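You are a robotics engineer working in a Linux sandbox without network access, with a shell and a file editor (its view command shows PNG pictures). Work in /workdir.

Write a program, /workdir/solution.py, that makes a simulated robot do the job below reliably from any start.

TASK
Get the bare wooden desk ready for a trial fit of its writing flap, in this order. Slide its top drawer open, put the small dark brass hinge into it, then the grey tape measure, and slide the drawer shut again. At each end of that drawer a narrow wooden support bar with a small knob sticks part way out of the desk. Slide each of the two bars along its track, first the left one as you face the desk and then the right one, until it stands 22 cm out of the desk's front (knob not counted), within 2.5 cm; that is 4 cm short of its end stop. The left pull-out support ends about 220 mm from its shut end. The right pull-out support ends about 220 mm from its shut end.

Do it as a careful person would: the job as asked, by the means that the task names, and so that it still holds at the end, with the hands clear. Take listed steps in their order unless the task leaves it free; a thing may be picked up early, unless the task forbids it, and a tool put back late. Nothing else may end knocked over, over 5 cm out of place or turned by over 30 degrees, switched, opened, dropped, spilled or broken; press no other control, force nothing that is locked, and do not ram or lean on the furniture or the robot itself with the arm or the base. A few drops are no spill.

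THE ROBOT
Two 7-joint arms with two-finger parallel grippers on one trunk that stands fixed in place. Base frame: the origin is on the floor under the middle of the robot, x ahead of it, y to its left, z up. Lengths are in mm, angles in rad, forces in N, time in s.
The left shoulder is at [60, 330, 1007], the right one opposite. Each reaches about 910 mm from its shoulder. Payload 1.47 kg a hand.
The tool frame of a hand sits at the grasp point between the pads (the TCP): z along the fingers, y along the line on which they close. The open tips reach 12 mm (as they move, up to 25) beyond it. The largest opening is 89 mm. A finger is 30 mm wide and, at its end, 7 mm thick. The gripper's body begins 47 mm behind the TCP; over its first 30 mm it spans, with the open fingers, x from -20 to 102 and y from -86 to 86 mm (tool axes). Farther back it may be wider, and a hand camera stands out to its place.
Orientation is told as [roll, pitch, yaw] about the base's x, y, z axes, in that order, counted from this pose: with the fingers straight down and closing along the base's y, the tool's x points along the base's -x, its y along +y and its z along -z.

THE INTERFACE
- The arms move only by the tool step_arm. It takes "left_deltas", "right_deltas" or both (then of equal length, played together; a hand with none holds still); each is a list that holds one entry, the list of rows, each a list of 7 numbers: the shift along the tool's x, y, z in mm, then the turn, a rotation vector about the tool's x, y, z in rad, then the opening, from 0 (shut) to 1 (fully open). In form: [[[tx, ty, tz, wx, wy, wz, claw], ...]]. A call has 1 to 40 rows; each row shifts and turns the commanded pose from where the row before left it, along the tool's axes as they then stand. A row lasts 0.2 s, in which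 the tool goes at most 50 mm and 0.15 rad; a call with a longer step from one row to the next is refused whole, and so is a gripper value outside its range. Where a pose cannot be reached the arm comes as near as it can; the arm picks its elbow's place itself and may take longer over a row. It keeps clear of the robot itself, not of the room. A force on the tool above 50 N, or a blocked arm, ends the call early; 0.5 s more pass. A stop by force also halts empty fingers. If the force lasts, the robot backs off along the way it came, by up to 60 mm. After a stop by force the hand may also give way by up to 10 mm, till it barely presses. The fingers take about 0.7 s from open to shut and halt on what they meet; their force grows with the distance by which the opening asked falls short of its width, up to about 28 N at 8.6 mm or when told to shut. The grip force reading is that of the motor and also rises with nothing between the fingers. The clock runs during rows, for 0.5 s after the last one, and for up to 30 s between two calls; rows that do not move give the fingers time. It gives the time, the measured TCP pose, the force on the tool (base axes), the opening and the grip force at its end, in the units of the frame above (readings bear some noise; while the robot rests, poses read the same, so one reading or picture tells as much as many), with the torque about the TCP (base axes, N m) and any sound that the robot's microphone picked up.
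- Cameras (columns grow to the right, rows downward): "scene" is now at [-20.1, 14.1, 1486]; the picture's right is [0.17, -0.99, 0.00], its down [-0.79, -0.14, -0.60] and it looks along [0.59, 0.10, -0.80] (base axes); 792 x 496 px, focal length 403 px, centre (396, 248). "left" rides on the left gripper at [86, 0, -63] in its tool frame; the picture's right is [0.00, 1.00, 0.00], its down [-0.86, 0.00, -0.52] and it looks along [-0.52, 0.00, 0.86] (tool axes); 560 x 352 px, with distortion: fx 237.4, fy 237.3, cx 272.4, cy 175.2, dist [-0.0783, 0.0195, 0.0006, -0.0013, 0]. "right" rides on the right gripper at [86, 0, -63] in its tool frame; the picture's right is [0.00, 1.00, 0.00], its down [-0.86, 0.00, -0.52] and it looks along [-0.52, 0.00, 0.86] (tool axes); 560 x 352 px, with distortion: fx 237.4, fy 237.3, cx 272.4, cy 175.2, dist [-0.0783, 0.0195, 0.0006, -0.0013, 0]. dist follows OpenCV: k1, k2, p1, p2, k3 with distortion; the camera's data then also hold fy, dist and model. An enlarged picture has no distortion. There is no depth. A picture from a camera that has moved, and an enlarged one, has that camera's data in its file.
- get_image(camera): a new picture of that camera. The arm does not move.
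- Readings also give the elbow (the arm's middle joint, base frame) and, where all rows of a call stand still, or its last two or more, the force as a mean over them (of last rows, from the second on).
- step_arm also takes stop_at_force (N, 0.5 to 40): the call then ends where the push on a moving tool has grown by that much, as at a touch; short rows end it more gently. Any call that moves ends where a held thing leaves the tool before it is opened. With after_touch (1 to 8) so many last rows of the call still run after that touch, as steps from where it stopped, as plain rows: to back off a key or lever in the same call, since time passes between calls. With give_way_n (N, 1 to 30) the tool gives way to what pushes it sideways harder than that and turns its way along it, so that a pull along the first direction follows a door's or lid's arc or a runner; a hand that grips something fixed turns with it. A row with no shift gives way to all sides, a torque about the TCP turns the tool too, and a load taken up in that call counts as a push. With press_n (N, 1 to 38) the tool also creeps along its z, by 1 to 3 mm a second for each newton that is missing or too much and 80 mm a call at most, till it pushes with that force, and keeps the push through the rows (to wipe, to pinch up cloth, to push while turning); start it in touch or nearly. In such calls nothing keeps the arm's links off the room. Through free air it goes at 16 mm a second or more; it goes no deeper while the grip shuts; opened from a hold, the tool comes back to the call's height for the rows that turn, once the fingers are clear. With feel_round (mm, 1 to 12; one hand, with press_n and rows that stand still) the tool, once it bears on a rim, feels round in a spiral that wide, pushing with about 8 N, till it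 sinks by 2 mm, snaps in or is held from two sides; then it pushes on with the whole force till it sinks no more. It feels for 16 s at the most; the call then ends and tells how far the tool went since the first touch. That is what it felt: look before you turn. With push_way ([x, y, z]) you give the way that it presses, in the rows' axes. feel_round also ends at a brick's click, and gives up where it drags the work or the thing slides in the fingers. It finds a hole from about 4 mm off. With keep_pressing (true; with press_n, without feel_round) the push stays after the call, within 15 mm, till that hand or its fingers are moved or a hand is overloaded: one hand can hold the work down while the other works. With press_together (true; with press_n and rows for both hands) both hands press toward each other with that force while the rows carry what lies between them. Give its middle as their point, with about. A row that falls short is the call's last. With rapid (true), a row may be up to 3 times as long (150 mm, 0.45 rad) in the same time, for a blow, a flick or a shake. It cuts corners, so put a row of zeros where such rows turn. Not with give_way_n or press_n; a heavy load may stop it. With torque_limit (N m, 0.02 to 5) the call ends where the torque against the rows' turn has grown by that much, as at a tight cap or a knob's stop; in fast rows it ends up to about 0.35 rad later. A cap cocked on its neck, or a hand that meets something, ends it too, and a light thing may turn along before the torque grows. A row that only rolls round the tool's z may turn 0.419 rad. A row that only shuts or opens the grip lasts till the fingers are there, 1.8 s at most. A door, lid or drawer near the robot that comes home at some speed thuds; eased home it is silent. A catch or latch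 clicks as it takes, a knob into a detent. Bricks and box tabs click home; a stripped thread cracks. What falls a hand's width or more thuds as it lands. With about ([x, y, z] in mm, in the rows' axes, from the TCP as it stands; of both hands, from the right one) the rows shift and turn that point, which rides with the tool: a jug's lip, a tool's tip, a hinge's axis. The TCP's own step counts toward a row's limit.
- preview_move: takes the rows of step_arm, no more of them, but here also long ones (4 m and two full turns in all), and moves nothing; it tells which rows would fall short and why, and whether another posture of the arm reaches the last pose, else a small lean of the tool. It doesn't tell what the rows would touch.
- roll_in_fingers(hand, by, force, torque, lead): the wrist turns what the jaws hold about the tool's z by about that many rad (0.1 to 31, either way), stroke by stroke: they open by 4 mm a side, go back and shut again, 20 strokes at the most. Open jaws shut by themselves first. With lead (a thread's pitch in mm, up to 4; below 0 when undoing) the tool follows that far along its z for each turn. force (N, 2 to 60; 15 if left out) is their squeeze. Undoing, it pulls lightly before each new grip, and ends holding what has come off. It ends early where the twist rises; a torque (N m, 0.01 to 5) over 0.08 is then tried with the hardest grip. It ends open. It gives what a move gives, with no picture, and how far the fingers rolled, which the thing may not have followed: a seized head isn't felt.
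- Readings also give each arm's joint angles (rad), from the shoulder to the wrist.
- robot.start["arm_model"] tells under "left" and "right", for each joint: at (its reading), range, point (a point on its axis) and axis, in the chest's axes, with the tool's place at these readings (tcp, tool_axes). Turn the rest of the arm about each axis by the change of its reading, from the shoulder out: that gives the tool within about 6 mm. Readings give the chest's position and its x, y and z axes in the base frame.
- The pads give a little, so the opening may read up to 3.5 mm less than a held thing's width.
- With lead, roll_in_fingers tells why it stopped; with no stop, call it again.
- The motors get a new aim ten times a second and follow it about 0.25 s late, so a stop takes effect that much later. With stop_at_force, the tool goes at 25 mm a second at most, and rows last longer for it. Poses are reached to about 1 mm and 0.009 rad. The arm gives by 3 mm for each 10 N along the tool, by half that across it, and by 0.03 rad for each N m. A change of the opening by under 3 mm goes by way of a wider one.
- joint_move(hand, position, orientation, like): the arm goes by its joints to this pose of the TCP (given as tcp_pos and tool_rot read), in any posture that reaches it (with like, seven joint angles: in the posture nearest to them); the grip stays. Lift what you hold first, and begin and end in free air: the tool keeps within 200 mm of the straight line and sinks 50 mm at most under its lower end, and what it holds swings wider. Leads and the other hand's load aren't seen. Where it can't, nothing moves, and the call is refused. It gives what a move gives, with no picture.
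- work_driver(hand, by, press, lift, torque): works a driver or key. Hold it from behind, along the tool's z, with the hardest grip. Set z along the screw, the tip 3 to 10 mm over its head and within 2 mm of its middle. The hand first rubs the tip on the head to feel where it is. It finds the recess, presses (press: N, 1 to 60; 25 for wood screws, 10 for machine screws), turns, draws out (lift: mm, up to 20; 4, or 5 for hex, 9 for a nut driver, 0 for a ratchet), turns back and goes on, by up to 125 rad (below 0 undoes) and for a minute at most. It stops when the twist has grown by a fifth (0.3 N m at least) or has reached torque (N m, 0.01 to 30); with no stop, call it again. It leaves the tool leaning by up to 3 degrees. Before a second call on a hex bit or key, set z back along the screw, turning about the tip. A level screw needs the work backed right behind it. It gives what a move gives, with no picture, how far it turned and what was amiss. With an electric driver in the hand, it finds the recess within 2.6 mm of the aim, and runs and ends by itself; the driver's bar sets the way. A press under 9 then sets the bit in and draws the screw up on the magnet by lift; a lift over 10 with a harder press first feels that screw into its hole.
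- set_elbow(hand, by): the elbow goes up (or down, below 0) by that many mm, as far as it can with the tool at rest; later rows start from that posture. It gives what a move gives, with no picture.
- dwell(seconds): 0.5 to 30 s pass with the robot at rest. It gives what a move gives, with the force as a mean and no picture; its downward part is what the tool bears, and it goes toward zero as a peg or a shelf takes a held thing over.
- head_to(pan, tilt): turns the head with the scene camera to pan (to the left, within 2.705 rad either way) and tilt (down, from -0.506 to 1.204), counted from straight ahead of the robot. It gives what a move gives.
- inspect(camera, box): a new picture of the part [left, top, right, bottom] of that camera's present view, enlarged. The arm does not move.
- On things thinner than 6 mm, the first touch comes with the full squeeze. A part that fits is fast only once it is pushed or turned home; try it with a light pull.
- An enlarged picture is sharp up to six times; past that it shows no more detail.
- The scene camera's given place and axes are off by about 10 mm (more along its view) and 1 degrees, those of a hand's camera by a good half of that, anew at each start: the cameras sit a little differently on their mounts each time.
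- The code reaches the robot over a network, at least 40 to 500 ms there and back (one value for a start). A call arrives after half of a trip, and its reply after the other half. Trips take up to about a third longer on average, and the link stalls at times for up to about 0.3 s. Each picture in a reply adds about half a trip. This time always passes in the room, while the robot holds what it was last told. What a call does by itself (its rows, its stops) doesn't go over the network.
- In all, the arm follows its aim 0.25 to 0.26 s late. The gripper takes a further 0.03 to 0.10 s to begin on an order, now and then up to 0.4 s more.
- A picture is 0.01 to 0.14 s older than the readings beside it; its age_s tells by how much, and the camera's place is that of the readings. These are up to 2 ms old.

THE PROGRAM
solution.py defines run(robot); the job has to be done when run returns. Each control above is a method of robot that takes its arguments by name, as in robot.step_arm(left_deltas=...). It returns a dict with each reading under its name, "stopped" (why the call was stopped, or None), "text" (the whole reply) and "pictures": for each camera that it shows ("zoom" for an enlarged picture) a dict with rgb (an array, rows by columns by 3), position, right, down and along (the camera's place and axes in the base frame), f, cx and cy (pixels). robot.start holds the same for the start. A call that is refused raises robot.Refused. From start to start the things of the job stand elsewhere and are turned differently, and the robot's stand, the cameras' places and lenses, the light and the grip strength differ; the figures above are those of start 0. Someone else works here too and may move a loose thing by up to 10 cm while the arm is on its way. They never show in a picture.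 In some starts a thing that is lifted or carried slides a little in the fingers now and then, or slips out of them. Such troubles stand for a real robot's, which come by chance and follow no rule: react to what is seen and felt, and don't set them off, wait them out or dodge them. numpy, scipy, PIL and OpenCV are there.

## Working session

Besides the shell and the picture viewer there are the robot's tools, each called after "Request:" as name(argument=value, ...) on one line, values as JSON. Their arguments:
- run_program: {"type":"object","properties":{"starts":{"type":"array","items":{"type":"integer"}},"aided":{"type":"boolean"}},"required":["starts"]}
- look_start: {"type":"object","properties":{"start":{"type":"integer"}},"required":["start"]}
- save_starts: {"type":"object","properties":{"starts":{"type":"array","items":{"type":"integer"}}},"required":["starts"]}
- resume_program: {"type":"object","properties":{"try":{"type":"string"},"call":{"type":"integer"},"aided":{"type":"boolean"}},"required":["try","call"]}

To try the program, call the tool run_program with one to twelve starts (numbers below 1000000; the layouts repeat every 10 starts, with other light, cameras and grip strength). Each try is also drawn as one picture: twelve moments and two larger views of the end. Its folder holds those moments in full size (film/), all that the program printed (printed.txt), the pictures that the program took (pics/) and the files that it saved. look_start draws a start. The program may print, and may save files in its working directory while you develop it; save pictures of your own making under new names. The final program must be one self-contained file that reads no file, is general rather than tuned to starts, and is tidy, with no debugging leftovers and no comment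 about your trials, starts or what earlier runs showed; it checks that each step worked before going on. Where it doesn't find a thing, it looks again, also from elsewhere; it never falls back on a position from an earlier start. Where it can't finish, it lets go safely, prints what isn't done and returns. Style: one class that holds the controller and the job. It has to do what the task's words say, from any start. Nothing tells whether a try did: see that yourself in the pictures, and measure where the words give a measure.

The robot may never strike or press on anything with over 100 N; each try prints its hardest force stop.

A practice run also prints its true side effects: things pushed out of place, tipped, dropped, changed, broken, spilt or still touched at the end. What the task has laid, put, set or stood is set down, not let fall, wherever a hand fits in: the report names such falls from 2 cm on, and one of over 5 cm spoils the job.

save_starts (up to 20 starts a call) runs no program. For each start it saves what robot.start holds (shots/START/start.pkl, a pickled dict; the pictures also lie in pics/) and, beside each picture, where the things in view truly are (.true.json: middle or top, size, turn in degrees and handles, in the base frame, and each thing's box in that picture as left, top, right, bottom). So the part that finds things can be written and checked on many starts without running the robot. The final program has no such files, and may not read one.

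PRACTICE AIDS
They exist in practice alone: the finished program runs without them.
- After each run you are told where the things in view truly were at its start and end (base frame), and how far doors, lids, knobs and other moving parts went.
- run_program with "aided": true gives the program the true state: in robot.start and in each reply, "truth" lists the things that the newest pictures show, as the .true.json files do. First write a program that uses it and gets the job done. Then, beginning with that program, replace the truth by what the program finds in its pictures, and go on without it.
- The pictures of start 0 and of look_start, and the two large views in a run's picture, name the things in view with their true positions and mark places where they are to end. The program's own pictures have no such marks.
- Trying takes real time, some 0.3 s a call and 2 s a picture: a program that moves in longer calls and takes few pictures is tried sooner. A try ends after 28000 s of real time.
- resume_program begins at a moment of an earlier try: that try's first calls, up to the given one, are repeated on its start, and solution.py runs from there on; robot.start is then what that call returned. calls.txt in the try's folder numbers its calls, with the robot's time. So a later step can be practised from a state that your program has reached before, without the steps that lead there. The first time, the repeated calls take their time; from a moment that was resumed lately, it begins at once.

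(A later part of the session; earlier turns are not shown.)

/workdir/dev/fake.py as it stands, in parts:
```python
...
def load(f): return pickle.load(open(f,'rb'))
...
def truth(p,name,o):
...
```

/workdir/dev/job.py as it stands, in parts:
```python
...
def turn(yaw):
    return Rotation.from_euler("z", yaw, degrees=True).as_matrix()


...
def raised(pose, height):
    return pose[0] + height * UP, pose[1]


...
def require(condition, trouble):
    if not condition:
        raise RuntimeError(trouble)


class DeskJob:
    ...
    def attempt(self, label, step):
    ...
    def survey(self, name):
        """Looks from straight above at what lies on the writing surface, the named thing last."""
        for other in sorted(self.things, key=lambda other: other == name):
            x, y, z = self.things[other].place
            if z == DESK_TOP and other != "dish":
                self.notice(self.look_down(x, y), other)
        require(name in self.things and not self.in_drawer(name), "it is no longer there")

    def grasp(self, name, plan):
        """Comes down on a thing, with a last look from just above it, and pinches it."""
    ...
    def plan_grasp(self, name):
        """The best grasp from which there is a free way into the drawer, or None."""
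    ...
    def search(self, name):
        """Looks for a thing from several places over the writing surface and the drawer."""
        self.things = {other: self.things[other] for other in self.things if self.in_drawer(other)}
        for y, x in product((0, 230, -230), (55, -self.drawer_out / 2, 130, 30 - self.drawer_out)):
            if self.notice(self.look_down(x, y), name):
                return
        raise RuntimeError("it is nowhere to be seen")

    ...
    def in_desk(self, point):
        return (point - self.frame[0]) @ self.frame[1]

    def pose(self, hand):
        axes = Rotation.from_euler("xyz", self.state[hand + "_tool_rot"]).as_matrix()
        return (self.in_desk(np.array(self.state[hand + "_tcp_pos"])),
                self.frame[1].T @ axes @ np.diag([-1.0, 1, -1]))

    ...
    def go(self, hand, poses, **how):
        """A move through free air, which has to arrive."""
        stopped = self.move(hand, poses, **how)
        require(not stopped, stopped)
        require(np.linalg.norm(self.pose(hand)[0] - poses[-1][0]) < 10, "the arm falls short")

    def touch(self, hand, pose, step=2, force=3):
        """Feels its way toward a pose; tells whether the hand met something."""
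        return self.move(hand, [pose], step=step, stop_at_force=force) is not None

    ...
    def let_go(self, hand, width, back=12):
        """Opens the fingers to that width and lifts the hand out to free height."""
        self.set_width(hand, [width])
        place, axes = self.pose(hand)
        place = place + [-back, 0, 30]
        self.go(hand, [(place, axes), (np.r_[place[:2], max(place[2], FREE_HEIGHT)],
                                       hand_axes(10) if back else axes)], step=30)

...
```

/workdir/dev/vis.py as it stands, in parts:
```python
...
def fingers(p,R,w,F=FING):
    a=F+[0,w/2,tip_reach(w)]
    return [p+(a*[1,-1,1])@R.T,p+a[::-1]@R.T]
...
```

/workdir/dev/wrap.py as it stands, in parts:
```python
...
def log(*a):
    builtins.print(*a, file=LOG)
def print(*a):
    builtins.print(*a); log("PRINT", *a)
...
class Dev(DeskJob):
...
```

```bash
cd /workdir && grep -n -B7 -A8 "hinge into the drawer: it has slipped" runs/019_start56/log.txt | cut -c1-200; grep -h -B3 "has slipped" runs/01[3-6]*/log.txt | cut -c1-200
```

```text
78- 44 t95 shuffle/grasp/touch l [ 88.8  88.3 800.8] tilt 30 yaw 0 w60.6 F [ 0.4 -0.1 -0.1]  
79-  pic 10 left ['grasp', 'look', 'picture']
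80-    see hinge [ 90.9  89.9 760. ] yaw -1 h5 s0.59  true [ 89.5  90.7 762. ] 180 tilt 0
81- 46 t97 stow/shuffle/grasp l [ 89.6  89.2 795.2] tilt 30 yaw -1 w60.6 F [0.1 0.2 0.5]  
82- 47 t99 shuffle/grasp/touch l [ 91.1  90.5 785.6] tilt 30 yaw -1 w60.6 F [ 0.1  0.6 -0.3] stopped in row 8 (left hand): touch; the commanded pose now lies on th 
83- 48 t102 grasp/pinch/set_width l [ 90.3  90.7 787.4] tilt 30 yaw -1 w49.7 F [-0.8  0.3  2.9]  
84- 49 t104 stow/shuffle l [ 86.7  87.4 883.2] tilt 30 yaw 9 w0.0 F [-1.  -1.  -0.5] stopped in row 7 (left hand): the held thing left the tool; the comman 
85:PRINT Trying to put the hinge into the drawer: it has slipped out of the fingers.
86- 50 t107 withdraw/leave l [-410.1  109.6 1049.2] tilt 0 yaw -0 w88.9 F [ 0.2  1.2 -0.4]  
87- 51 t110 withdraw/leave/park l [-530.6  347.2 1050. ] tilt 0 yaw -0 w88.9 F [0.  1.1 0.3]  
88-   frame [740.4 221.4   0. ] yaw -0.09 out 240.7 {'top desk drawer': 239.0, 'left pull-out support': 100.0, 'right pull-out support': 100.0, 'second desk drawer': 0.0, 'third desk drawer': 0.0}
89-== put the hinge into the drawer
90- 52 t113 search/look_down/take_up l [-412.4  107.7 1049. ] tilt 0 yaw -0 w88.9 F [ 0.1 -0.7  0.8]  
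91- 53 t116 stow/search/look_down l [ 33.2   2.2 888.9] tilt 40 yaw 0 w88.9 F [-1.4 -0.8  0. ]  
92-  pic 11 left ['look_down', 'look', 'picture']
93-    fit calibrate [ 3.   6.2 -6.2  0.2] 0.74
--
113-  pic 14 left ['grasp', 'look', 'picture']
114-    see hinge [ 89.8  88.  760. ] yaw 1 h5 s0.59  true [ 88.5  88.7 762. ] -180 tilt 0
115- 63 t131 stow/stow/grasp l [ 80.   88.6 794.5] tilt 50 yaw 1 w60.8 F [1.1 0.  0.4]  
116- 64 t133 stow/grasp/touch l [ 81.   88.7 785. ] tilt 50 yaw 1 w60.8 F [ 0.7  0.1 -0.2] stopped in row 7 (left hand): touch; the commanded pose now lies on th 
117- 65 t136 grasp/pinch/set_width l [ 81.4  88.3 786.2] tilt 50 yaw 1 w49.6 F [0.4 0.2 1.9]  
118- 66 t137 stow/stow/carry l [ 81.6  88.5 804.5] tilt 50 yaw 1 w39.6 F [ 0.  -0.3  0.2]  
119- 67 t138 stow/stow/carry l [ 79.9  88.2 804.7] tilt 50 yaw 1 w0.0 F [-0.2  0.7 -0.5] stopped in row 2 (left hand): the held thing left the tool; the comman 
120:PRINT Trying to put the hinge into the drawer: it has slipped out of the fingers.
121- 68 t139 leave/let_go/set_width l [ 79.7  87.5 804. ] tilt 50 yaw 0 w12.0 F [-0.5  0.4 -0.7]  
122- 69 t141 withdraw/leave/let_go l [ 77.8  86.5 882.3] tilt 50 yaw 1 w12.0 F [-0.1  0.8  0.2]  
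123- 70 t144 withdraw/leave l [-412.2  109.1 1047.6] tilt 0 yaw 0 w88.9 F [ 0.4 -0.3 -0.4]  
124- 71 t146 withdraw/leave/park l [-531.1  347.4 1050.3] tilt 0 yaw 0 w88.9 F [-0.4  0.2  1. ]  
125-   frame [740.4 221.4   0. ] yaw -0.09 out 240.7 {'top desk drawer': 239.0, 'left pull-out support': 100.0, 'right pull-out support': 100.0, 'second desk drawer': 0.0, 'third desk drawer': 0.0}
126-== put the hinge into the drawer
127- 72 t149 search/look_down/take_up l [-409.9  107.9 1049.6] tilt 0 yaw 0 w88.9 F [-0.1  0.9  0.2]  
128- 73 t153 stow/search/look_down l [ 28.9  -2.8 885. ] tilt 40 yaw -0 w88.9 F [-1.5  0.3  0.5]  
 51 t107 grasp/pinch/set_width l [ 81.   89.1 786.2] tilt 50 yaw 0 w49.5 F [-0.4 -0.3  3.1]  
 52 t109 stow/carry l [ 81.9  90.3 804. ] tilt 50 yaw 0 w49.5 F [0.7 0.6 0.3]  
 53 t112 stow/carry l [-70.2  91.2 692.3] tilt 35 yaw -0 w0.0 F [0.5 0.  0.4] stopped in row 12 (left hand): the held thing left the tool; the comma 
PRINT Trying to put the hinge into the drawer: it has slipped out of the fingers.
```

```bash
cd /workdir && sed -n 96,128p runs/019_start52/log.txt | cut -c1-200; grep -n "heard" runs/019_start5*/log.txt | cut -c1-250; ls runs/019_start52 runs/019_start52/film
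```

```text
    see dish [102.8 245.2 760. ] yaw -30 h84 s0.24 (weak) true [104.2 249.5 781. ] 180 tilt 0
 55 t112 stow/survey/look_down l [ 63.1  -0.5 884.3] tilt 40 yaw -0 w88.9 F [-0.3  0.5  0.5]  
  pic 12 left ['look_down', 'look', 'picture']
    fit calibrate [-2.3  6.5  6.8  0.1] 0.85
    see hinge [143.1 129.5 760. ] yaw 141 h5 s0.62  true [144.  130.2 762. ] 141 tilt 0
    see tape measure [ 89.2  -0.8 760. ] yaw 0 h67 s0.91  true [ 89.3  -0.5 793. ] 180 tilt 1
    see dish [103.1 246.4 760. ] yaw 11 h84 s0.20 (weak) true [104.2 249.5 781. ] 180 tilt 0
 57 t115 stow/survey/look_down l [103.6 127.9 883.7] tilt 40 yaw -0 w88.9 F [0.5 0.  0.3]  
  pic 13 left ['look_down', 'look', 'picture']
    fit calibrate [-2.5  6.4  7.6 -0.5] 0.58
    see hinge [143.4 130.  760. ] yaw 141 h5 s0.60  true [144.  130.2 762. ] 141 tilt 0
    see tape measure [ 89.4   0.9 760. ] yaw 179 h67 s0.38  true [ 89.3  -0.5 793. ] 180 tilt 1
    see dish [105.2 248.  760. ] yaw 26 h84 s0.64  true [104.2 249.5 781. ] 180 tilt 0
    reachable left True
    plan {'cost': 93.1, 'hand': 'left', 'tilt': 30, 'yaw': -38.9, 'size': 50, 'lift': 20}
 60 t119 stow/stow/grasp l [142.4 131.2 886.2] tilt 30 yaw -39 w60.6 F [-0.3 -0.2  0.1]  
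 61 t124 stow/grasp/touch l [142.7 130.3 801.7] tilt 30 yaw -39 w60.6 F [ 0.6 -0.8 -0.3]  
  pic 14 left ['grasp', 'look', 'picture']
    see hinge [143.4 130.3 760. ] yaw 141 h5 s0.68  true [144.  130.2 762. ] 141 tilt 0
 63 t125 stow/stow/grasp l [142.6 131.5 795.9] tilt 30 yaw -39 w60.6 F [ 0.1 -0.4  1.3]  
 64 t127 stow/grasp/touch l [142.  130.8 785.7] tilt 30 yaw -39 w60.6 F [-0.6  0.4  1.7] stopped in row 7 (left hand): touch; the commanded pose now lies on th 
 65 t130 grasp/pinch/set_width l [142.5 131.7 787.5] tilt 30 yaw -39 w50.1 F [-1.   1.6  3.2]  
 66 t131 stow/stow/carry l [141.3 131.8 805.9] tilt 30 yaw -39 w50.1 F [-0.1  0.5  0.3]  
 67 t134 stow/stow/carry l [-79.4 129.5 691.5] tilt 30 yaw -0 w48.8 F [-0.3 -0.6  0. ]  
 68 t138 stow/carry/touch l [-80.  129.5 672. ] tilt 30 yaw -0 w48.8 F [0.3 0.  0.5] stopped in row 13 (left hand): touch; the commanded pose now lies on t 
 69 t139 carry/let_go/set_width l [-80.  129.7 671.9] tilt 30 yaw -0 w60.5 F [-0.2 -0.1  0.2]  
 70 t141 stow/carry/let_go l [-79.6 130.4 883.9] tilt 30 yaw -0 w60.5 F [-0.3  0.2 -0.4]  
 71 t142 stow/stow/look_down l [-123.3  132.3  883.7] tilt 30 yaw -0 w88.4 F [ 0.3  0.7 -0.1]  
  pic 15 left ['look_down', 'look', 'picture']
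    fit calibrate [-3.1  5.8  7.4 -0.1] 0.57
    see hinge [-78.4 129.3 642. ] yaw 0 h5 s0.73  true [-77.8 129.3 645. ] 180 tilt 0
 73 t145 withdraw/leave l [-361.5  261.7 1053.7] tilt 0 yaw 0 w88.4 F [ 0.3  0.6 -0.2]  
 74 t147 withdraw/leave/park l [-481.8  505.7 1049.3] tilt 0 yaw 0 w88.4 F [0.9 0.2 0.4]  
runs/019_start59/log.txt:208:125 t252 slide_drawer/touch l [ -33.4 -210.2  694.1] tilt 45 yaw -0 w32.5 F [-6.5  3.8  3.1]  ['heard: thud']
runs/019_start52:
calls.txt
film
film.png
log.txt
p00.pkl
p01.pkl
p02.pkl
p03.pkl
p04.pkl
p05.pkl
p06.pkl
p07.pkl
p08.pkl
p09.pkl
p10.pkl
p11.pkl
p12.pkl
p13.pkl
p14.pkl
p15.pkl
p16.pkl
p17.pkl
p18.pkl
p19.pkl
p20.pkl
p21.pkl
p22.pkl
p23.pkl
p24.pkl
p25.pkl
p26.pkl
p27.pkl
p28.pkl
p29.pkl
pics
printed.txt
solution.py

runs/019_start52/film:
00_0s.png
01_17s.png
02_42s.png
03_62s.png
04_86s.png
05_106s.png
06_135s.png
07_164s.png
08_194s.png
09_232s.png
10_295s.png
11_330s.png
```

View /workdir/runs/019_start52/film.png

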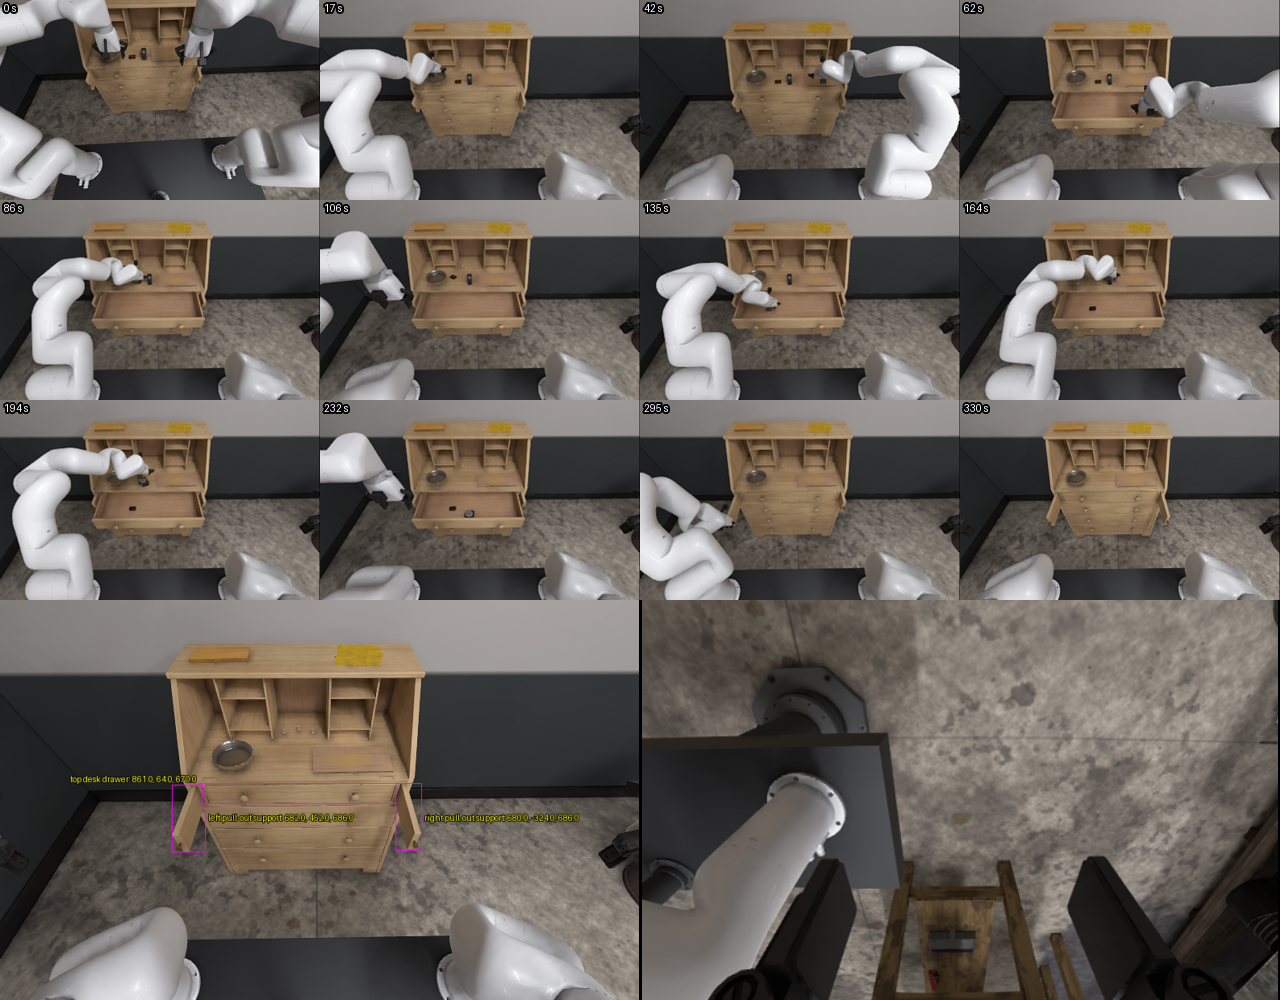

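```bash
cd /workdir && sed -n 45,72p runs/019_start52/calls.txt | tr '\n' ';'; cat > solution.py <<'EOF'
def run(robot):
    r = robot.dwell(seconds=1)
    print(r["time"], r["left_tcp_pos"], r["left_grip_width"])
EOF
```

```text
45 85.9 s get_image;46 87.1 s step_arm;47 89.5 s step_arm;48 91.7 s step_arm;49 95.0 s step_arm;50 98.5 s step_arm;51 103.2 s joint_move;52 105.5 s step_arm;53 109.7 s step_arm;54 109.8 s get_image;55 111.9 s step_arm;56 112.1 s get_image;57 115.1 s step_arm;58 115.3 s get_image;59 116.4 s preview_move;60 119.2 s step_arm;61 123.5 s step_arm;62 123.7 s get_image;63 124.8 s step_arm;64 126.9 s step_arm;65 129.8 s step_arm;66 130.9 s step_arm;67 134.4 s step_arm;68 137.7 s step_arm;69 138.8 s step_arm;70 141.2 s step_arm;71 142.4 s step_arm;72 142.6 s get_image;
```

Request:
resume_program(try="019_start52", call=52)

```text
start 52: the program ran to its end; ended at 108 s after 1 calls; force stops 0; side effects: none; picture: runs/020_start52/film.png
truly, at the start (base frame, mm): top desk drawer middle [861.0, 64.0, 670.0], slid to 0.0 (shut 0.0, open 300.0); brass hinge middle [771.0, 154.0, 762.0], turned 180.0 degrees; tape measure middle [780.0, 64.0, 793.0], turned 180.0 degrees; left pull-out support middle [799.0, 452.0, 686.0], slid to 100.0 (shut 0.0, open 260.0); right pull-out support middle [799.0, -324.0, 686.0], slid to 100.0 (shut 0.0, open 260.0); steel parts dish middle [795.0, 314.0, 781.0], turned 180.0 degrees
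truly, at the end (base frame, mm): top desk drawer middle [623.0, 64.0, 670.0], slid to 237.5 (shut 0.0, open 300.0); brass hinge middle [821.0, 200.0, 762.0], turned 142.0 degrees; inside of the top desk drawer top [623.0, 64.0, 642.0], turned 180.0 degrees; tape measure middle [780.0, 64.0, 793.0], turned 180.0 degrees; left pull-out support middle [799.0, 452.0, 686.0], slid to 100.0 (shut 0.0, open 260.0); right pull-out support middle [799.0, -324.0, 686.0], slid to 100.0 (shut 0.0, open 260.0)
truly, parts that move: top desk drawer slides from 0 (shut) to 300 (open) mm: 0 at the start, 0 to 237.5 on the way, 237.5 at the end; left pull-out support slides from 0 (shut) to 260 (open) mm: 100 at the start, 100 to 100 on the way, 100 at the end; right pull-out support slides from 0 (shut) to 260 (open) mm: 100 at the start, 100 to 100 on the way, 100 at the end; second desk drawer slides from 0 (shut) to 300 (open) mm: 0 at the start, 0 to 0 on the way, 0 at the end; third desk drawer slides from 0 (shut) to 300 (open) mm: 0 at the start, 0 to 0 on the way, 0 at the end
107.7 [331.4, 331.0, 1050.7] 88.9
```

Request:
resume_program(try="019_start52", call=72)

```text
start 52: the program ran to its end; ended at 141 s after 1 calls; force stops 0; side effects: none; picture: runs/021_start52/film.png
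truly, at the start (base frame, mm): top desk drawer middle [861.0, 64.0, 670.0], slid to 0.0 (shut 0.0, open 300.0); brass hinge middle [771.0, 154.0, 762.0], turned 180.0 degrees; tape measure middle [780.0, 64.0, 793.0], turned 180.0 degrees; left pull-out support middle [799.0, 452.0, 686.0], slid to 100.0 (shut 0.0, open 260.0); right pull-out support middle [799.0, -324.0, 686.0], slid to 100.0 (shut 0.0, open 260.0); steel parts dish middle [795.0, 314.0, 781.0], turned 180.0 degrees
truly, at the end (base frame, mm): top desk drawer middle [623.0, 64.0, 670.0], slid to 237.5 (shut 0.0, open 300.0); brass hinge middle [787.0, 199.0, 762.0], turned 148.0 degrees; inside of the top desk drawer top [623.0, 64.0, 642.0], turned 180.0 degrees; tape measure middle [780.0, 64.0, 793.0], turned 180.0 degrees; left pull-out support middle [799.0, 452.0, 686.0], slid to 100.0 (shut 0.0, open 260.0); right pull-out support middle [799.0, -324.0, 686.0], slid to 100.0 (shut 0.0, open 260.0); steel parts dish middle [795.0, 314.0, 781.0], turned 180.0 degrees; dyed sample board middle [1010.0, 334.0, 1067.0], turned -87.0 degrees; small wooden knob middle [969.0, 133.0, 770.0], turned 180.0 degrees; small wooden knob middle [989.0, 73.0, 770.0], turned 180.0 degrees; dusty shelf board middle [795.0, -136.0, 764.0], turned -89.0 degrees; small wooden knob middle [969.0, 13.0, 770.0], turned 180.0 degrees
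truly, parts that move: top desk drawer slides from 0 (shut) to 300 (open) mm: 0 at the start, 0 to 237.5 on the way, 237.5 at the end; left pull-out support slides from 0 (shut) to 260 (open) mm: 100 at the start, 100 to 100 on the way, 100 at the end; right pull-out support slides from 0 (shut) to 260 (open) mm: 100 at the start, 100 to 100 on the way, 100 at the end
141.4 [639.5, 207.9, 995.9] 88.9
```

```bash
cd /workdir && (cat dev/job.py dev/wrap.py; cat <<'EOF'

def run(robot):
    J = Dev(robot); J.frame = (np.array([690.7, 64.6, 0]), turn(-0.04)); J.drawer_out = 241.2; J.busy = "left"
    any(J.attempt("put the hinge", partial(J.stow, "hinge")) for _ in range(4))
EOF
) > solution.py
```

```text
(no output)
```

Request:
resume_program(try="019_start52", call=52, aided=true)

```text
start 52: the program ran to its end; ended at 177 s after 39 calls; force stops 0; side effects: none; picture: runs/022_start52/film.png
truly, at the start (base frame, mm): top desk drawer middle [861.0, 64.0, 670.0], slid to 0.0 (shut 0.0, open 300.0); brass hinge middle [771.0, 154.0, 762.0], turned 180.0 degrees; tape measure middle [780.0, 64.0, 793.0], turned 180.0 degrees; left pull-out support middle [799.0, 452.0, 686.0], slid to 100.0 (shut 0.0, open 260.0); right pull-out support middle [799.0, -324.0, 686.0], slid to 100.0 (shut 0.0, open 260.0); steel parts dish middle [795.0, 314.0, 781.0], turned 180.0 degrees
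truly, at the end (base frame, mm): top desk drawer middle [623.0, 64.0, 670.0], slid to 237.5 (shut 0.0, open 300.0); brass hinge middle [623.0, 204.0, 645.0], turned 90.0 degrees; inside of the top desk drawer top [623.0, 64.0, 642.0], turned 180.0 degrees; tape measure middle [780.0, 63.0, 793.0], turned -179.0 degrees; left pull-out support middle [799.0, 452.0, 686.0], slid to 100.0 (shut 0.0, open 260.0); right pull-out support middle [799.0, -324.0, 686.0], slid to 100.0 (shut 0.0, open 260.0)
truly, parts that move: top desk drawer slides from 0 (shut) to 300 (open) mm: 0 at the start, 0 to 237.5 on the way, 237.5 at the end; left pull-out support slides from 0 (shut) to 260 (open) mm: 100 at the start, 100 to 100 on the way, 100 at the end; right pull-out support slides from 0 (shut) to 260 (open) mm: 100 at the start, 100 to 100 on the way, 100 at the end
Trying to put the hinge: a finger has come down on something.
```

```bash
cd /workdir && cat > v/carry.py <<'EOF'
import sys,re
for d in sys.argv[1:]:
    L=open(d+'/log.txt').read().split('\n'); row=''
    for i,l in enumerate(L):
        if 'grasp/pinch' in l:
            def f(l):
                m=re.search(r'\[([^\]]*)\] tilt (\S+) yaw (\S+) w(\S+)',l); return float(m[1].split()[2]),m[2],m[3],m[4]
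            z,t,y,w=f(l); s=f't{t} y{y} w{w}'
            for k in L[i+1:i+4]:
                if re.match(r' *\d+ t',k) and ('carry' in k or 'shuffle' in k) and 'let_go' not in k:
                    z2,_,_,w2=f(k); s+=f' {w2}'
                    if 'carry/touch' in k: s+=f' dz{z2-(z-118):.1f}'
                else: break
            ws=[float(x) for x in re.findall(r'(?<= )(\d+\.\d)',s)]
            flag='*' if any(abs(x-float(w))>0.45 for x in ws) else ''
            row+=f' | {flag}{s}'
    if '*' in row or '-a' in d: print(d[5:],row)
EOF
python v/carry.py runs/01[3-79]_* runs/022*; echo; python - <<'EOF'
import pickle
for n in range(13,30):
    p=pickle.load(open(f'/workdir/runs/019_start52/p{n:02d}.pkl','rb')); t=p['truth']
    print(n, round(p['st']['time']), t['brass hinge']['centre'], t['brass hinge']['yaw'], t['brass hinge'].get('tilt'), t['tape measure']['centre'])
EOF
```

```text
015_start36  | *t50 y-0 w49.4 49.4 49.4 49.9 dz1.8 | t30 y0 w31.8 31.8 31.8 31.8 dz0.6
015_start37  | *t50 y0 w49.5 49.5 0.0 | t30 y1 w32.1 32.1 32.1 32.1 dz0.3
016_start45  | t50 y0 w49.7 49.7 49.7 | *t60 y-28 w50.0 50.0 49.5 49.5 dz3.5 | t20 y1 w31.9 31.9 31.9 | t20 y27 w32.2 32.2 32.2 32.2 dz0.6
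017_start50  | t50 y-1 w49.9 49.9 49.9 | t30 y14 w43.0 43.0 43.0 43.0 dz0.3 | *t12 y-0 w32.0 32.0 32.0 88.7 | t12 y21 w67.2 67.2 67.2 67.2 dz0.6
017_start52  | t20 y0 w50.0 50.0 50.0 | t50 y25 w42.7 42.7 42.7 42.7 dz7.3 | *t30 y-0 w31.8 0.3 | t30 y26 w71.9 71.9 71.9 71.9 dz0.8
017_start53  | t40 y-91 w43.0 43.0 43.0 | t40 y-9 w43.0 43.0 43.0 43.0 dz0.9 | t40 y0 w31.9 31.9 31.9 | *t30 y-26 w72.0 65.1 64.9 64.9 dz25.0
017_start55  | t40 y-0 w49.5 49.5 49.5 | t20 y31 w42.6 42.6 42.6 42.6 dz0.7 | *t12 y-0 w32.2 32.2 32.2 89.0
017_start60  | t30 y-0 w49.8 49.8 49.8 | t60 y-32 w43.1 43.1 43.1 43.1 dz15.0 | *t30 y-89 w72.0 0.0 | t12 y-1 w32.0 32.0 32.0 32.0 dz5.0
017_start63  | t12 y1 w50.1 50.1 50.1 | t12 y-36 w42.7 42.7 42.7 42.7 dz0.4 | *t12 y0 w32.0 32.0 32.0 88.3 | t12 y-7 w67.1 67.1 67.1 67.1 dz0.9
019_start51  | t30 y1 w50.2 50.2 50.2 | t12 y14 w42.9 42.9 42.9 42.9 dz0.7 | *t30 y0 w31.9 31.9 31.9 88.9 | t20 y10 w66.9 66.9 66.9 66.9 dz0.7
019_start52  | *t40 y1 w50.1 0.2 | *t30 y-39 w50.1 50.1 48.8 48.8 dz2.5 | *t30 y0 w32.0 32.0 32.0 89.1 | *t20 y29 w67.2 67.2 0.0
019_start54  | t50 y0 w49.9 49.9 49.9 | t50 y-79 w49.6 49.6 49.6 49.6 dz1.8 | *t30 y0 w32.1 32.1 32.1 88.7 | t30 y-26 w67.3 67.3 67.3 67.3 dz0.9
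019_start55  | t40 y-0 w49.7 49.7 49.7 | t30 y31 w43.0 43.0 43.0 43.0 dz0.3 | *t12 y0 w31.8 31.8 31.8 89.5 | t12 y13 w66.7 66.7 66.7 66.7 dz0.8
019_start56  | *t30 y-1 w49.7 0.0 | *t50 y1 w49.6 39.6 0.0 | t60 y1 w50.0 50.0 50.0 50.0 dz4.2 | t40 y1 w32.2 32.2 32.2 | t30 y-37 w71.9 71.9 71.9 71.9 dz0.6
019_start59  | t30 y0 w50.2 50.2 50.2 | t20 y-22 w42.6 42.6 42.6 42.6 dz0.6 | *t30 y0 w31.8 31.8 31.8 89.0 | t20 y-12 w66.6 66.6 66.6 66.6 dz4.5

13 115 [827.0, 201.0, 762.0] 141.0 0 [780.0, 64.0, 793.0]
14 124 [827.0, 201.0, 762.0] 141.0 0 [780.0, 64.0, 793.0]
15 142 [603.0, 194.0, 645.0] 180.0 0 [780.0, 64.0, 793.0]
16 153 [603.0, 194.0, 645.0] 180.0 0 [780.0, 64.0, 793.0]
17 155 [603.0, 194.0, 645.0] 180.0 0 [780.0, 64.0, 793.0]
18 159 [603.0, 194.0, 645.0] 180.0 0 [780.0, 64.0, 793.0]
19 189 [603.0, 194.0, 645.0] 180.0 0 [759.0, 112.0, 776.0]
20 193 [603.0, 194.0, 645.0] 180.0 0 [759.0, 112.0, 776.0]
21 199 [603.0, 194.0, 645.0] 180.0 0 [759.0, 112.0, 776.0]
22 225 [603.0, 194.0, 645.0] 180.0 0 [540.0, 67.0, 659.0]
23 228 [603.0, 194.0, 645.0] 180.0 0 [540.0, 67.0, 659.0]
24 239 [603.0, 194.0, 645.0] 180.0 0 [540.0, 67.0, 659.0]
25 270 [841.0, 194.0, 645.0] 180.0 0 [778.0, 67.0, 659.0]
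26 283 [841.0, 194.0, 645.0] 180.0 0 [778.0, 67.0, 659.0]
27 300 [841.0, 194.0, 645.0] 180.0 0 [778.0, 67.0, 659.0]
28 309 [841.0, 194.0, 645.0] 180.0 0 [778.0, 67.0, 659.0]
29 325 [841.0, 194.0, 645.0] 180.0 0 [778.0, 67.0, 659.0]
```

```bash
cd /workdir && cat > dev/hold.py <<'EOF'


class Hold(Dev):
    """Practice scaffold: carries the hinge about and logs how it sits in the fingers."""
    def rel(self, hand):
        t = self.truth["brass hinge"]; place, axes = self.pose(hand)
        log("    REL", (self.in_desk(np.array(t["centre"], float)) - place) @ axes, "z", t["centre"][2], "yaw", t["yaw"], "tilt", t.get("tilt"), "w%.1f" % self.state[hand + "_grip_width"])
    def once(self):
        name = "hinge"
        self.search(name); self.survey(name)
        plan = self.plan_grasp(name); require(plan, "no plan")
        self.grasp(name, plan); self.tried.clear(); hand = plan.hand; pose = self.pose(hand); self.rel(hand)
        try:
            self.go(hand, [raised(pose, 20)], step=12); self.rel(hand)
            for k in range(8):
                self.go(hand, [raised(pose, 90), (pose[0] + [-40, 0, 90], pose[1]), (pose[0] + [-40, 0, 30], pose[1]), raised(pose, 30)], step=25); self.rel(hand)
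        except RuntimeError:
            self.rel(hand); raise
        self.touch(hand, raised(pose, -8), force=4); self.carrying = False; self.let_go(hand, plan.width, back=0)

def run(robot):
    J = Hold(robot); J.attempt("find", J.find_desk); J.drawer_out = 0.0
    for k in range(3): J.attempt("hold", J.once)
EOF
cat dev/job.py dev/wrap.py dev/hold.py > solution.py
```

```text
(no output)
```

Request:
run_program(starts=[52,56,60,37,36,45,61,62], aided=true)

```text
start 52: the program ran to its end; ended at 149 s after 80 calls; force stops 0; side effects: none; picture: runs/023_start52/film.png
truly, at the start (base frame, mm): top desk drawer middle [861.0, 64.0, 670.0], slid to 0.0 (shut 0.0, open 300.0); brass hinge middle [771.0, 154.0, 762.0], turned 180.0 degrees; tape measure middle [780.0, 64.0, 793.0], turned 180.0 degrees; left pull-out support middle [799.0, 452.0, 686.0], slid to 100.0 (shut 0.0, open 260.0); right pull-out support middle [799.0, -324.0, 686.0], slid to 100.0 (shut 0.0, open 260.0); steel parts dish middle [795.0, 314.0, 781.0], turned 180.0 degrees
truly, at the end (base frame, mm): top desk drawer middle [861.0, 64.0, 670.0], slid to 0.0 (shut 0.0, open 300.0); brass hinge middle [825.0, 203.0, 762.0], turned 121.0 degrees; tape measure middle [780.0, 64.0, 793.0], turned 180.0 degrees; left pull-out support middle [799.0, 452.0, 686.0], slid to 100.0 (shut 0.0, open 260.0); right pull-out support middle [799.0, -324.0, 686.0], slid to 100.0 (shut 0.0, open 260.0)
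truly, parts that move: top desk drawer slides from 0 (shut) to 300 (open) mm: 0 at the start, 0 to 0 on the way, 0 at the end; left pull-out support slides from 0 (shut) to 260 (open) mm: 100 at the start, 100 to 100 on the way, 100 at the end; right pull-out support slides from 0 (shut) to 260 (open) mm: 100 at the start, 100 to 100 on the way, 100 at the end; second desk drawer slides from 0 (shut) to 300 (open) mm: 0 at the start, 0 to 0 on the way, 0 at the end; third desk drawer slides from 0 (shut) to 300 (open) mm: 0 at the start, 0 to 0 on the way, 0 at the end
Trying to hold: it has slipped out of the fingers.
Trying to hold: it has slipped out of the fingers.
Trying to hold: it is not where it was seen before.

start 56: the program ran to its end; ended at 211 s after 97 calls; force stops 0; side effects: brass hinge on the floor; picture: runs/023_start56/film.png
truly, at the start (base frame, mm): top desk drawer middle [911.0, 222.0, 670.0], slid to 0.0 (shut 0.0, open 300.0); brass hinge middle [820.0, 312.0, 762.0], turned 180.0 degrees; tape measure middle [830.0, 222.0, 793.0], turned -180.0 degrees; left pull-out support middle [849.0, 610.0, 686.0], slid to 100.0 (shut 0.0, open 260.0); right pull-out support middle [849.0, -166.0, 686.0], slid to 100.0 (shut 0.0, open 260.0); steel parts dish middle [845.0, 472.0, 781.0], turned -180.0 degrees
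truly, at the end (base frame, mm): top desk drawer middle [911.0, 222.0, 670.0], slid to -0.0 (shut 0.0, open 300.0); brass hinge middle [808.0, 215.0, 1.0], turned 114.0 degrees; tape measure middle [830.0, 222.0, 793.0], turned -180.0 degrees; left pull-out support middle [849.0, 610.0, 686.0], slid to 100.0 (shut 0.0, open 260.0); right pull-out support middle [849.0, -166.0, 686.0], slid to 100.0 (shut 0.0, open 260.0)
truly, parts that move: top desk drawer slides from 0 (shut) to 300 (open) mm: 0 at the start, 0 to 0 on the way, -0 at the end; left pull-out support slides from 0 (shut) to 260 (open) mm: 100 at the start, 100 to 100 on the way, 100 at the end; right pull-out support slides from 0 (shut) to 260 (open) mm: 100 at the start, 100 to 100 on the way, 100 at the end; second desk drawer slides from 0 (shut) to 300 (open) mm: 0 at the start, 0 to 0 on the way, 0 at the end; third desk drawer slides from 0 (shut) to 300 (open) mm: 0 at the start, 0 to 0 on the way, 0 at the end
Trying to hold: it has slipped out of the fingers.
Trying to hold: it has slipped out of the fingers.

start 60: the program ran to its end; ended at 152 s after 84 calls; force stops 0; side effects: none; picture: runs/023_start60/film.png
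truly, at the start (base frame, mm): top desk drawer middle [811.0, 212.0, 670.0], slid to 0.0 (shut 0.0, open 300.0); brass hinge middle [721.0, 302.0, 762.0], turned 180.0 degrees; tape measure middle [730.0, 212.0, 793.0], turned 180.0 degrees; left pull-out support middle [749.0, 600.0, 686.0], slid to 100.0 (shut 0.0, open 260.0); right pull-out support middle [749.0, -176.0, 686.0], slid to 100.0 (shut 0.0, open 260.0); steel parts dish middle [745.0, 462.0, 781.0], turned 180.0 degrees; dusty shelf board middle [745.0, 12.0, 764.0], turned -89.0 degrees
truly, at the end (base frame, mm): top desk drawer middle [811.0, 212.0, 670.0], slid to 0.0 (shut 0.0, open 300.0); brass hinge middle [772.0, 303.0, 762.0], turned 169.0 degrees; tape measure middle [730.0, 212.0, 793.0], turned 180.0 degrees; left pull-out support middle [749.0, 600.0, 686.0], slid to 100.0 (shut 0.0, open 260.0); right pull-out support middle [749.0, -176.0, 686.0], slid to 100.0 (shut 0.0, open 260.0)
truly, parts that move: top desk drawer slides from 0 (shut) to 300 (open) mm: 0 at the start, 0 to 0 on the way, 0 at the end; left pull-out support slides from 0 (shut) to 260 (open) mm: 100 at the start, 100 to 100 on the way, 100 at the end; right pull-out support slides from 0 (shut) to 260 (open) mm: 100 at the start, 100 to 100 on the way, 100 at the end; second desk drawer slides from 0 (shut) to 300 (open) mm: 0 at the start, 0 to 0 on the way, 0 at the end; third desk drawer slides from 0 (shut) to 300 (open) mm: 0 at the start, 0 to 0 on the way, 0 at the end
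Trying to hold: it has slipped out of the fingers.
Trying to hold: it is not where it was seen before.

start 37: the program ran to its end; ended at 225 s after 98 calls; force stops 0; side effects: brass hinge was dropped, not set down; brass hinge was let fall 7 cm into its place; picture: runs/023_start37/film.png
truly, at the start (base frame, mm): top desk drawer middle [861.0, -69.0, 670.0], slid to 0.0 (shut 0.0, open 300.0); brass hinge middle [771.0, 21.0, 762.0], turned 180.0 degrees; tape measure middle [780.0, -69.0, 793.0], turned 180.0 degrees; left pull-out support middle [799.0, 319.0, 686.0], slid to 100.0 (shut 0.0, open 260.0); right pull-out support middle [799.0, -457.0, 686.0], slid to 100.0 (shut 0.0, open 260.0); steel parts dish middle [795.0, 181.0, 781.0], turned 180.0 degrees
truly, at the end (base frame, mm): top desk drawer middle [861.0, -69.0, 670.0], slid to 0.0 (shut 0.0, open 300.0); brass hinge middle [747.0, 17.0, 762.0], turned -180.0 degrees; tape measure middle [780.0, -69.0, 793.0], turned 180.0 degrees; left pull-out support middle [799.0, 319.0, 686.0], slid to 100.0 (shut 0.0, open 260.0); right pull-out support middle [799.0, -457.0, 686.0], slid to 100.0 (shut 0.0, open 260.0)
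truly, parts that move: top desk drawer slides from 0 (shut) to 300 (open) mm: 0 at the start, 0 to 0 on the way, 0 at the end; left pull-out support slides from 0 (shut) to 260 (open) mm: 100 at the start, 100 to 100 on the way, 100 at the end; right pull-out support slides from 0 (shut) to 260 (open) mm: 100 at the start, 100 to 100 on the way, 100 at the end; second desk drawer slides from 0 (shut) to 300 (open) mm: 0 at the start, 0 to 0 on the way, 0 at the end; third desk drawer slides from 0 (shut) to 300 (open) mm: 0 at the start, 0 to 0 on the way, 0 at the end
Trying to hold: it has slipped out of the fingers.
Trying to hold: it has slipped out of the fingers.
Trying to hold: it has slipped out of the fingers.

start 36: the program ran to its end; ended at 221 s after 104 calls; force stops 0; side effects: none; picture: runs/023_start36/film.png
truly, at the start (base frame, mm): top desk drawer middle [911.0, 222.0, 670.0], slid to 0.0 (shut 0.0, open 300.0); brass hinge middle [820.0, 312.0, 762.0], turned 180.0 degrees; tape measure middle [830.0, 222.0, 793.0], turned -180.0 degrees; left pull-out support middle [849.0, 610.0, 686.0], slid to 100.0 (shut 0.0, open 260.0); right pull-out support middle [849.0, -166.0, 686.0], slid to 100.0 (shut 0.0, open 260.0); dusty shelf board middle [845.0, 22.0, 764.0], turned -89.0 degrees; steel parts dish middle [845.0, 472.0, 781.0], turned -180.0 degrees
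truly, at the end (base frame, mm): top desk drawer middle [911.0, 222.0, 670.0], slid to 0.0 (shut 0.0, open 300.0); brass hinge middle [824.0, 307.0, 762.0], turned 179.0 degrees; tape measure middle [830.0, 222.0, 793.0], turned -180.0 degrees; left pull-out support middle [849.0, 610.0, 686.0], slid to 100.0 (shut 0.0, open 260.0); right pull-out support middle [849.0, -166.0, 686.0], slid to 100.0 (shut 0.0, open 260.0)
truly, parts that move: top desk drawer slides from 0 (shut) to 300 (open) mm: 0 at the start, 0 to 0 on the way, 0 at the end; left pull-out support slides from 0 (shut) to 260 (open) mm: 100 at the start, 100 to 100 on the way, 100 at the end; right pull-out support slides from 0 (shut) to 260 (open) mm: 100 at the start, 100 to 100 on the way, 100 at the end; second desk drawer slides from 0 (shut) to 300 (open) mm: 0 at the start, 0 to 0 on the way, 0 at the end; third desk drawer slides from 0 (shut) to 300 (open) mm: 0 at the start, 0 to 0 on the way, 0 at the end

start 45: the program ran to its end; ended at 181 s after 95 calls; force stops 0; side effects: brass hinge was dropped, not set down; brass hinge was let fall 7 cm into its place; picture: runs/023_start45/film.png
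truly, at the start (base frame, mm): top desk drawer middle [861.0, 299.0, 670.0], slid to 0.0 (shut 0.0, open 300.0); brass hinge middle [771.0, 389.0, 762.0], turned 180.0 degrees; tape measure middle [780.0, 299.0, 793.0], turned 180.0 degrees; left pull-out support middle [799.0, 687.0, 686.0], slid to 100.0 (shut 0.0, open 260.0); right pull-out support middle [799.0, -89.0, 686.0], slid to 100.0 (shut 0.0, open 260.0); steel parts dish middle [795.0, 549.0, 781.0], turned 180.0 degrees
truly, at the end (base frame, mm): top desk drawer middle [861.0, 299.0, 670.0], slid to 0.0 (shut 0.0, open 300.0); brass hinge middle [729.0, 391.0, 762.0], turned 179.0 degrees; tape measure middle [780.0, 299.0, 793.0], turned 180.0 degrees; left pull-out support middle [799.0, 687.0, 686.0], slid to 100.0 (shut 0.0, open 260.0); right pull-out support middle [799.0, -89.0, 686.0], slid to 100.0 (shut 0.0, open 260.0)
truly, parts that move: top desk drawer slides from 0 (shut) to 300 (open) mm: 0 at the start, 0 to 0 on the way, 0 at the end; left pull-out support slides from 0 (shut) to 260 (open) mm: 100 at the start, 100 to 100 on the way, 100 at the end; right pull-out support slides from 0 (shut) to 260 (open) mm: 100 at the start, 100 to 100 on the way, 100 at the end; second desk drawer slides from 0 (shut) to 300 (open) mm: 0 at the start, 0 to 0 on the way, 0 at the end; third desk drawer slides from 0 (shut) to 300 (open) mm: 0 at the start, 0 to 0 on the way, 0 at the end
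Trying to hold: it has slipped out of the fingers.
Trying to hold: it has slipped out of the fingers.

start 61: the program ran to its end; ended at 220 s after 102 calls; force stops 0; side effects: none; picture: runs/023_start61/film.png
truly, at the start (base frame, mm): top desk drawer middle [883.0, 150.0, 670.0], slid to 0.0 (shut 0.0, open 300.0); brass hinge middle [793.0, 240.0, 762.0], turned 180.0 degrees; tape measure middle [802.0, 150.0, 793.0], turned 180.0 degrees; left pull-out support middle [821.0, 538.0, 686.0], slid to 100.0 (shut 0.0, open 260.0); right pull-out support middle [821.0, -238.0, 686.0], slid to 100.0 (shut 0.0, open 260.0); steel parts dish middle [817.0, 400.0, 781.0], turned 180.0 degrees
truly, at the end (base frame, mm): top desk drawer middle [883.0, 150.0, 670.0], slid to 0.0 (shut 0.0, open 300.0); brass hinge middle [788.0, 234.0, 762.0], turned -180.0 degrees; tape measure middle [802.0, 150.0, 793.0], turned 180.0 degrees; left pull-out support middle [821.0, 538.0, 686.0], slid to 100.0 (shut 0.0, open 260.0); right pull-out support middle [821.0, -238.0, 686.0], slid to 100.0 (shut 0.0, open 260.0)
truly, parts that move: top desk drawer slides from 0 (shut) to 300 (open) mm: 0 at the start, 0 to 0 on the way, 0 at the end; left pull-out support slides from 0 (shut) to 260 (open) mm: 100 at the start, 100 to 100 on the way, 100 at the end; right pull-out support slides from 0 (shut) to 260 (open) mm: 100 at the start, 100 to 100 on the way, 100 at the end; second desk drawer slides from 0 (shut) to 300 (open) mm: 0 at the start, 0 to 0 on the way, 0 at the end; third desk drawer slides from 0 (shut) to 300 (open) mm: 0 at the start, 0 to 0 on the way, 0 at the end
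Trying to hold: it has slipped out of the fingers.
Trying to hold: it has slipped out of the fingers.

start 62: the program ran to its end; ended at 226 s after 104 calls; force stops 0; side effects: none; picture: runs/023_start62/film.png
truly, at the start (base frame, mm): top desk drawer middle [861.0, 64.0, 670.0], slid to 0.0 (shut 0.0, open 300.0); brass hinge middle [771.0, 154.0, 762.0], turned 180.0 degrees; tape measure middle [780.0, 64.0, 793.0], turned 180.0 degrees; left pull-out support middle [799.0, 452.0, 686.0], slid to 100.0 (shut 0.0, open 260.0); right pull-out support middle [799.0, -324.0, 686.0], slid to 100.0 (shut 0.0, open 260.0); dusty shelf board middle [795.0, -136.0, 764.0], turned -89.0 degrees; steel parts dish middle [795.0, 314.0, 781.0], turned 180.0 degrees
truly, at the end (base frame, mm): top desk drawer middle [861.0, 64.0, 670.0], slid to 0.0 (shut 0.0, open 300.0); brass hinge middle [770.0, 150.0, 762.0], turned -180.0 degrees; tape measure middle [780.0, 64.0, 793.0], turned 180.0 degrees; left pull-out support middle [799.0, 452.0, 686.0], slid to 100.0 (shut 0.0, open 260.0); right pull-out support middle [799.0, -324.0, 686.0], slid to 100.0 (shut 0.0, open 260.0)
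truly, parts that move: top desk drawer slides from 0 (shut) to 300 (open) mm: 0 at the start, 0 to 0 on the way, 0 at the end; left pull-out support slides from 0 (shut) to 260 (open) mm: 100 at the start, 100 to 100 on the way, 100 at the end; right pull-out support slides from 0 (shut) to 260 (open) mm: 100 at the start, 100 to 100 on the way, 100 at the end; second desk drawer slides from 0 (shut) to 300 (open) mm: 0 at the start, 0 to 0 on the way, 0 at the end; third desk drawer slides from 0 (shut) to 300 (open) mm: 0 at the start, 0 to 0 on the way, 0 at the end
```

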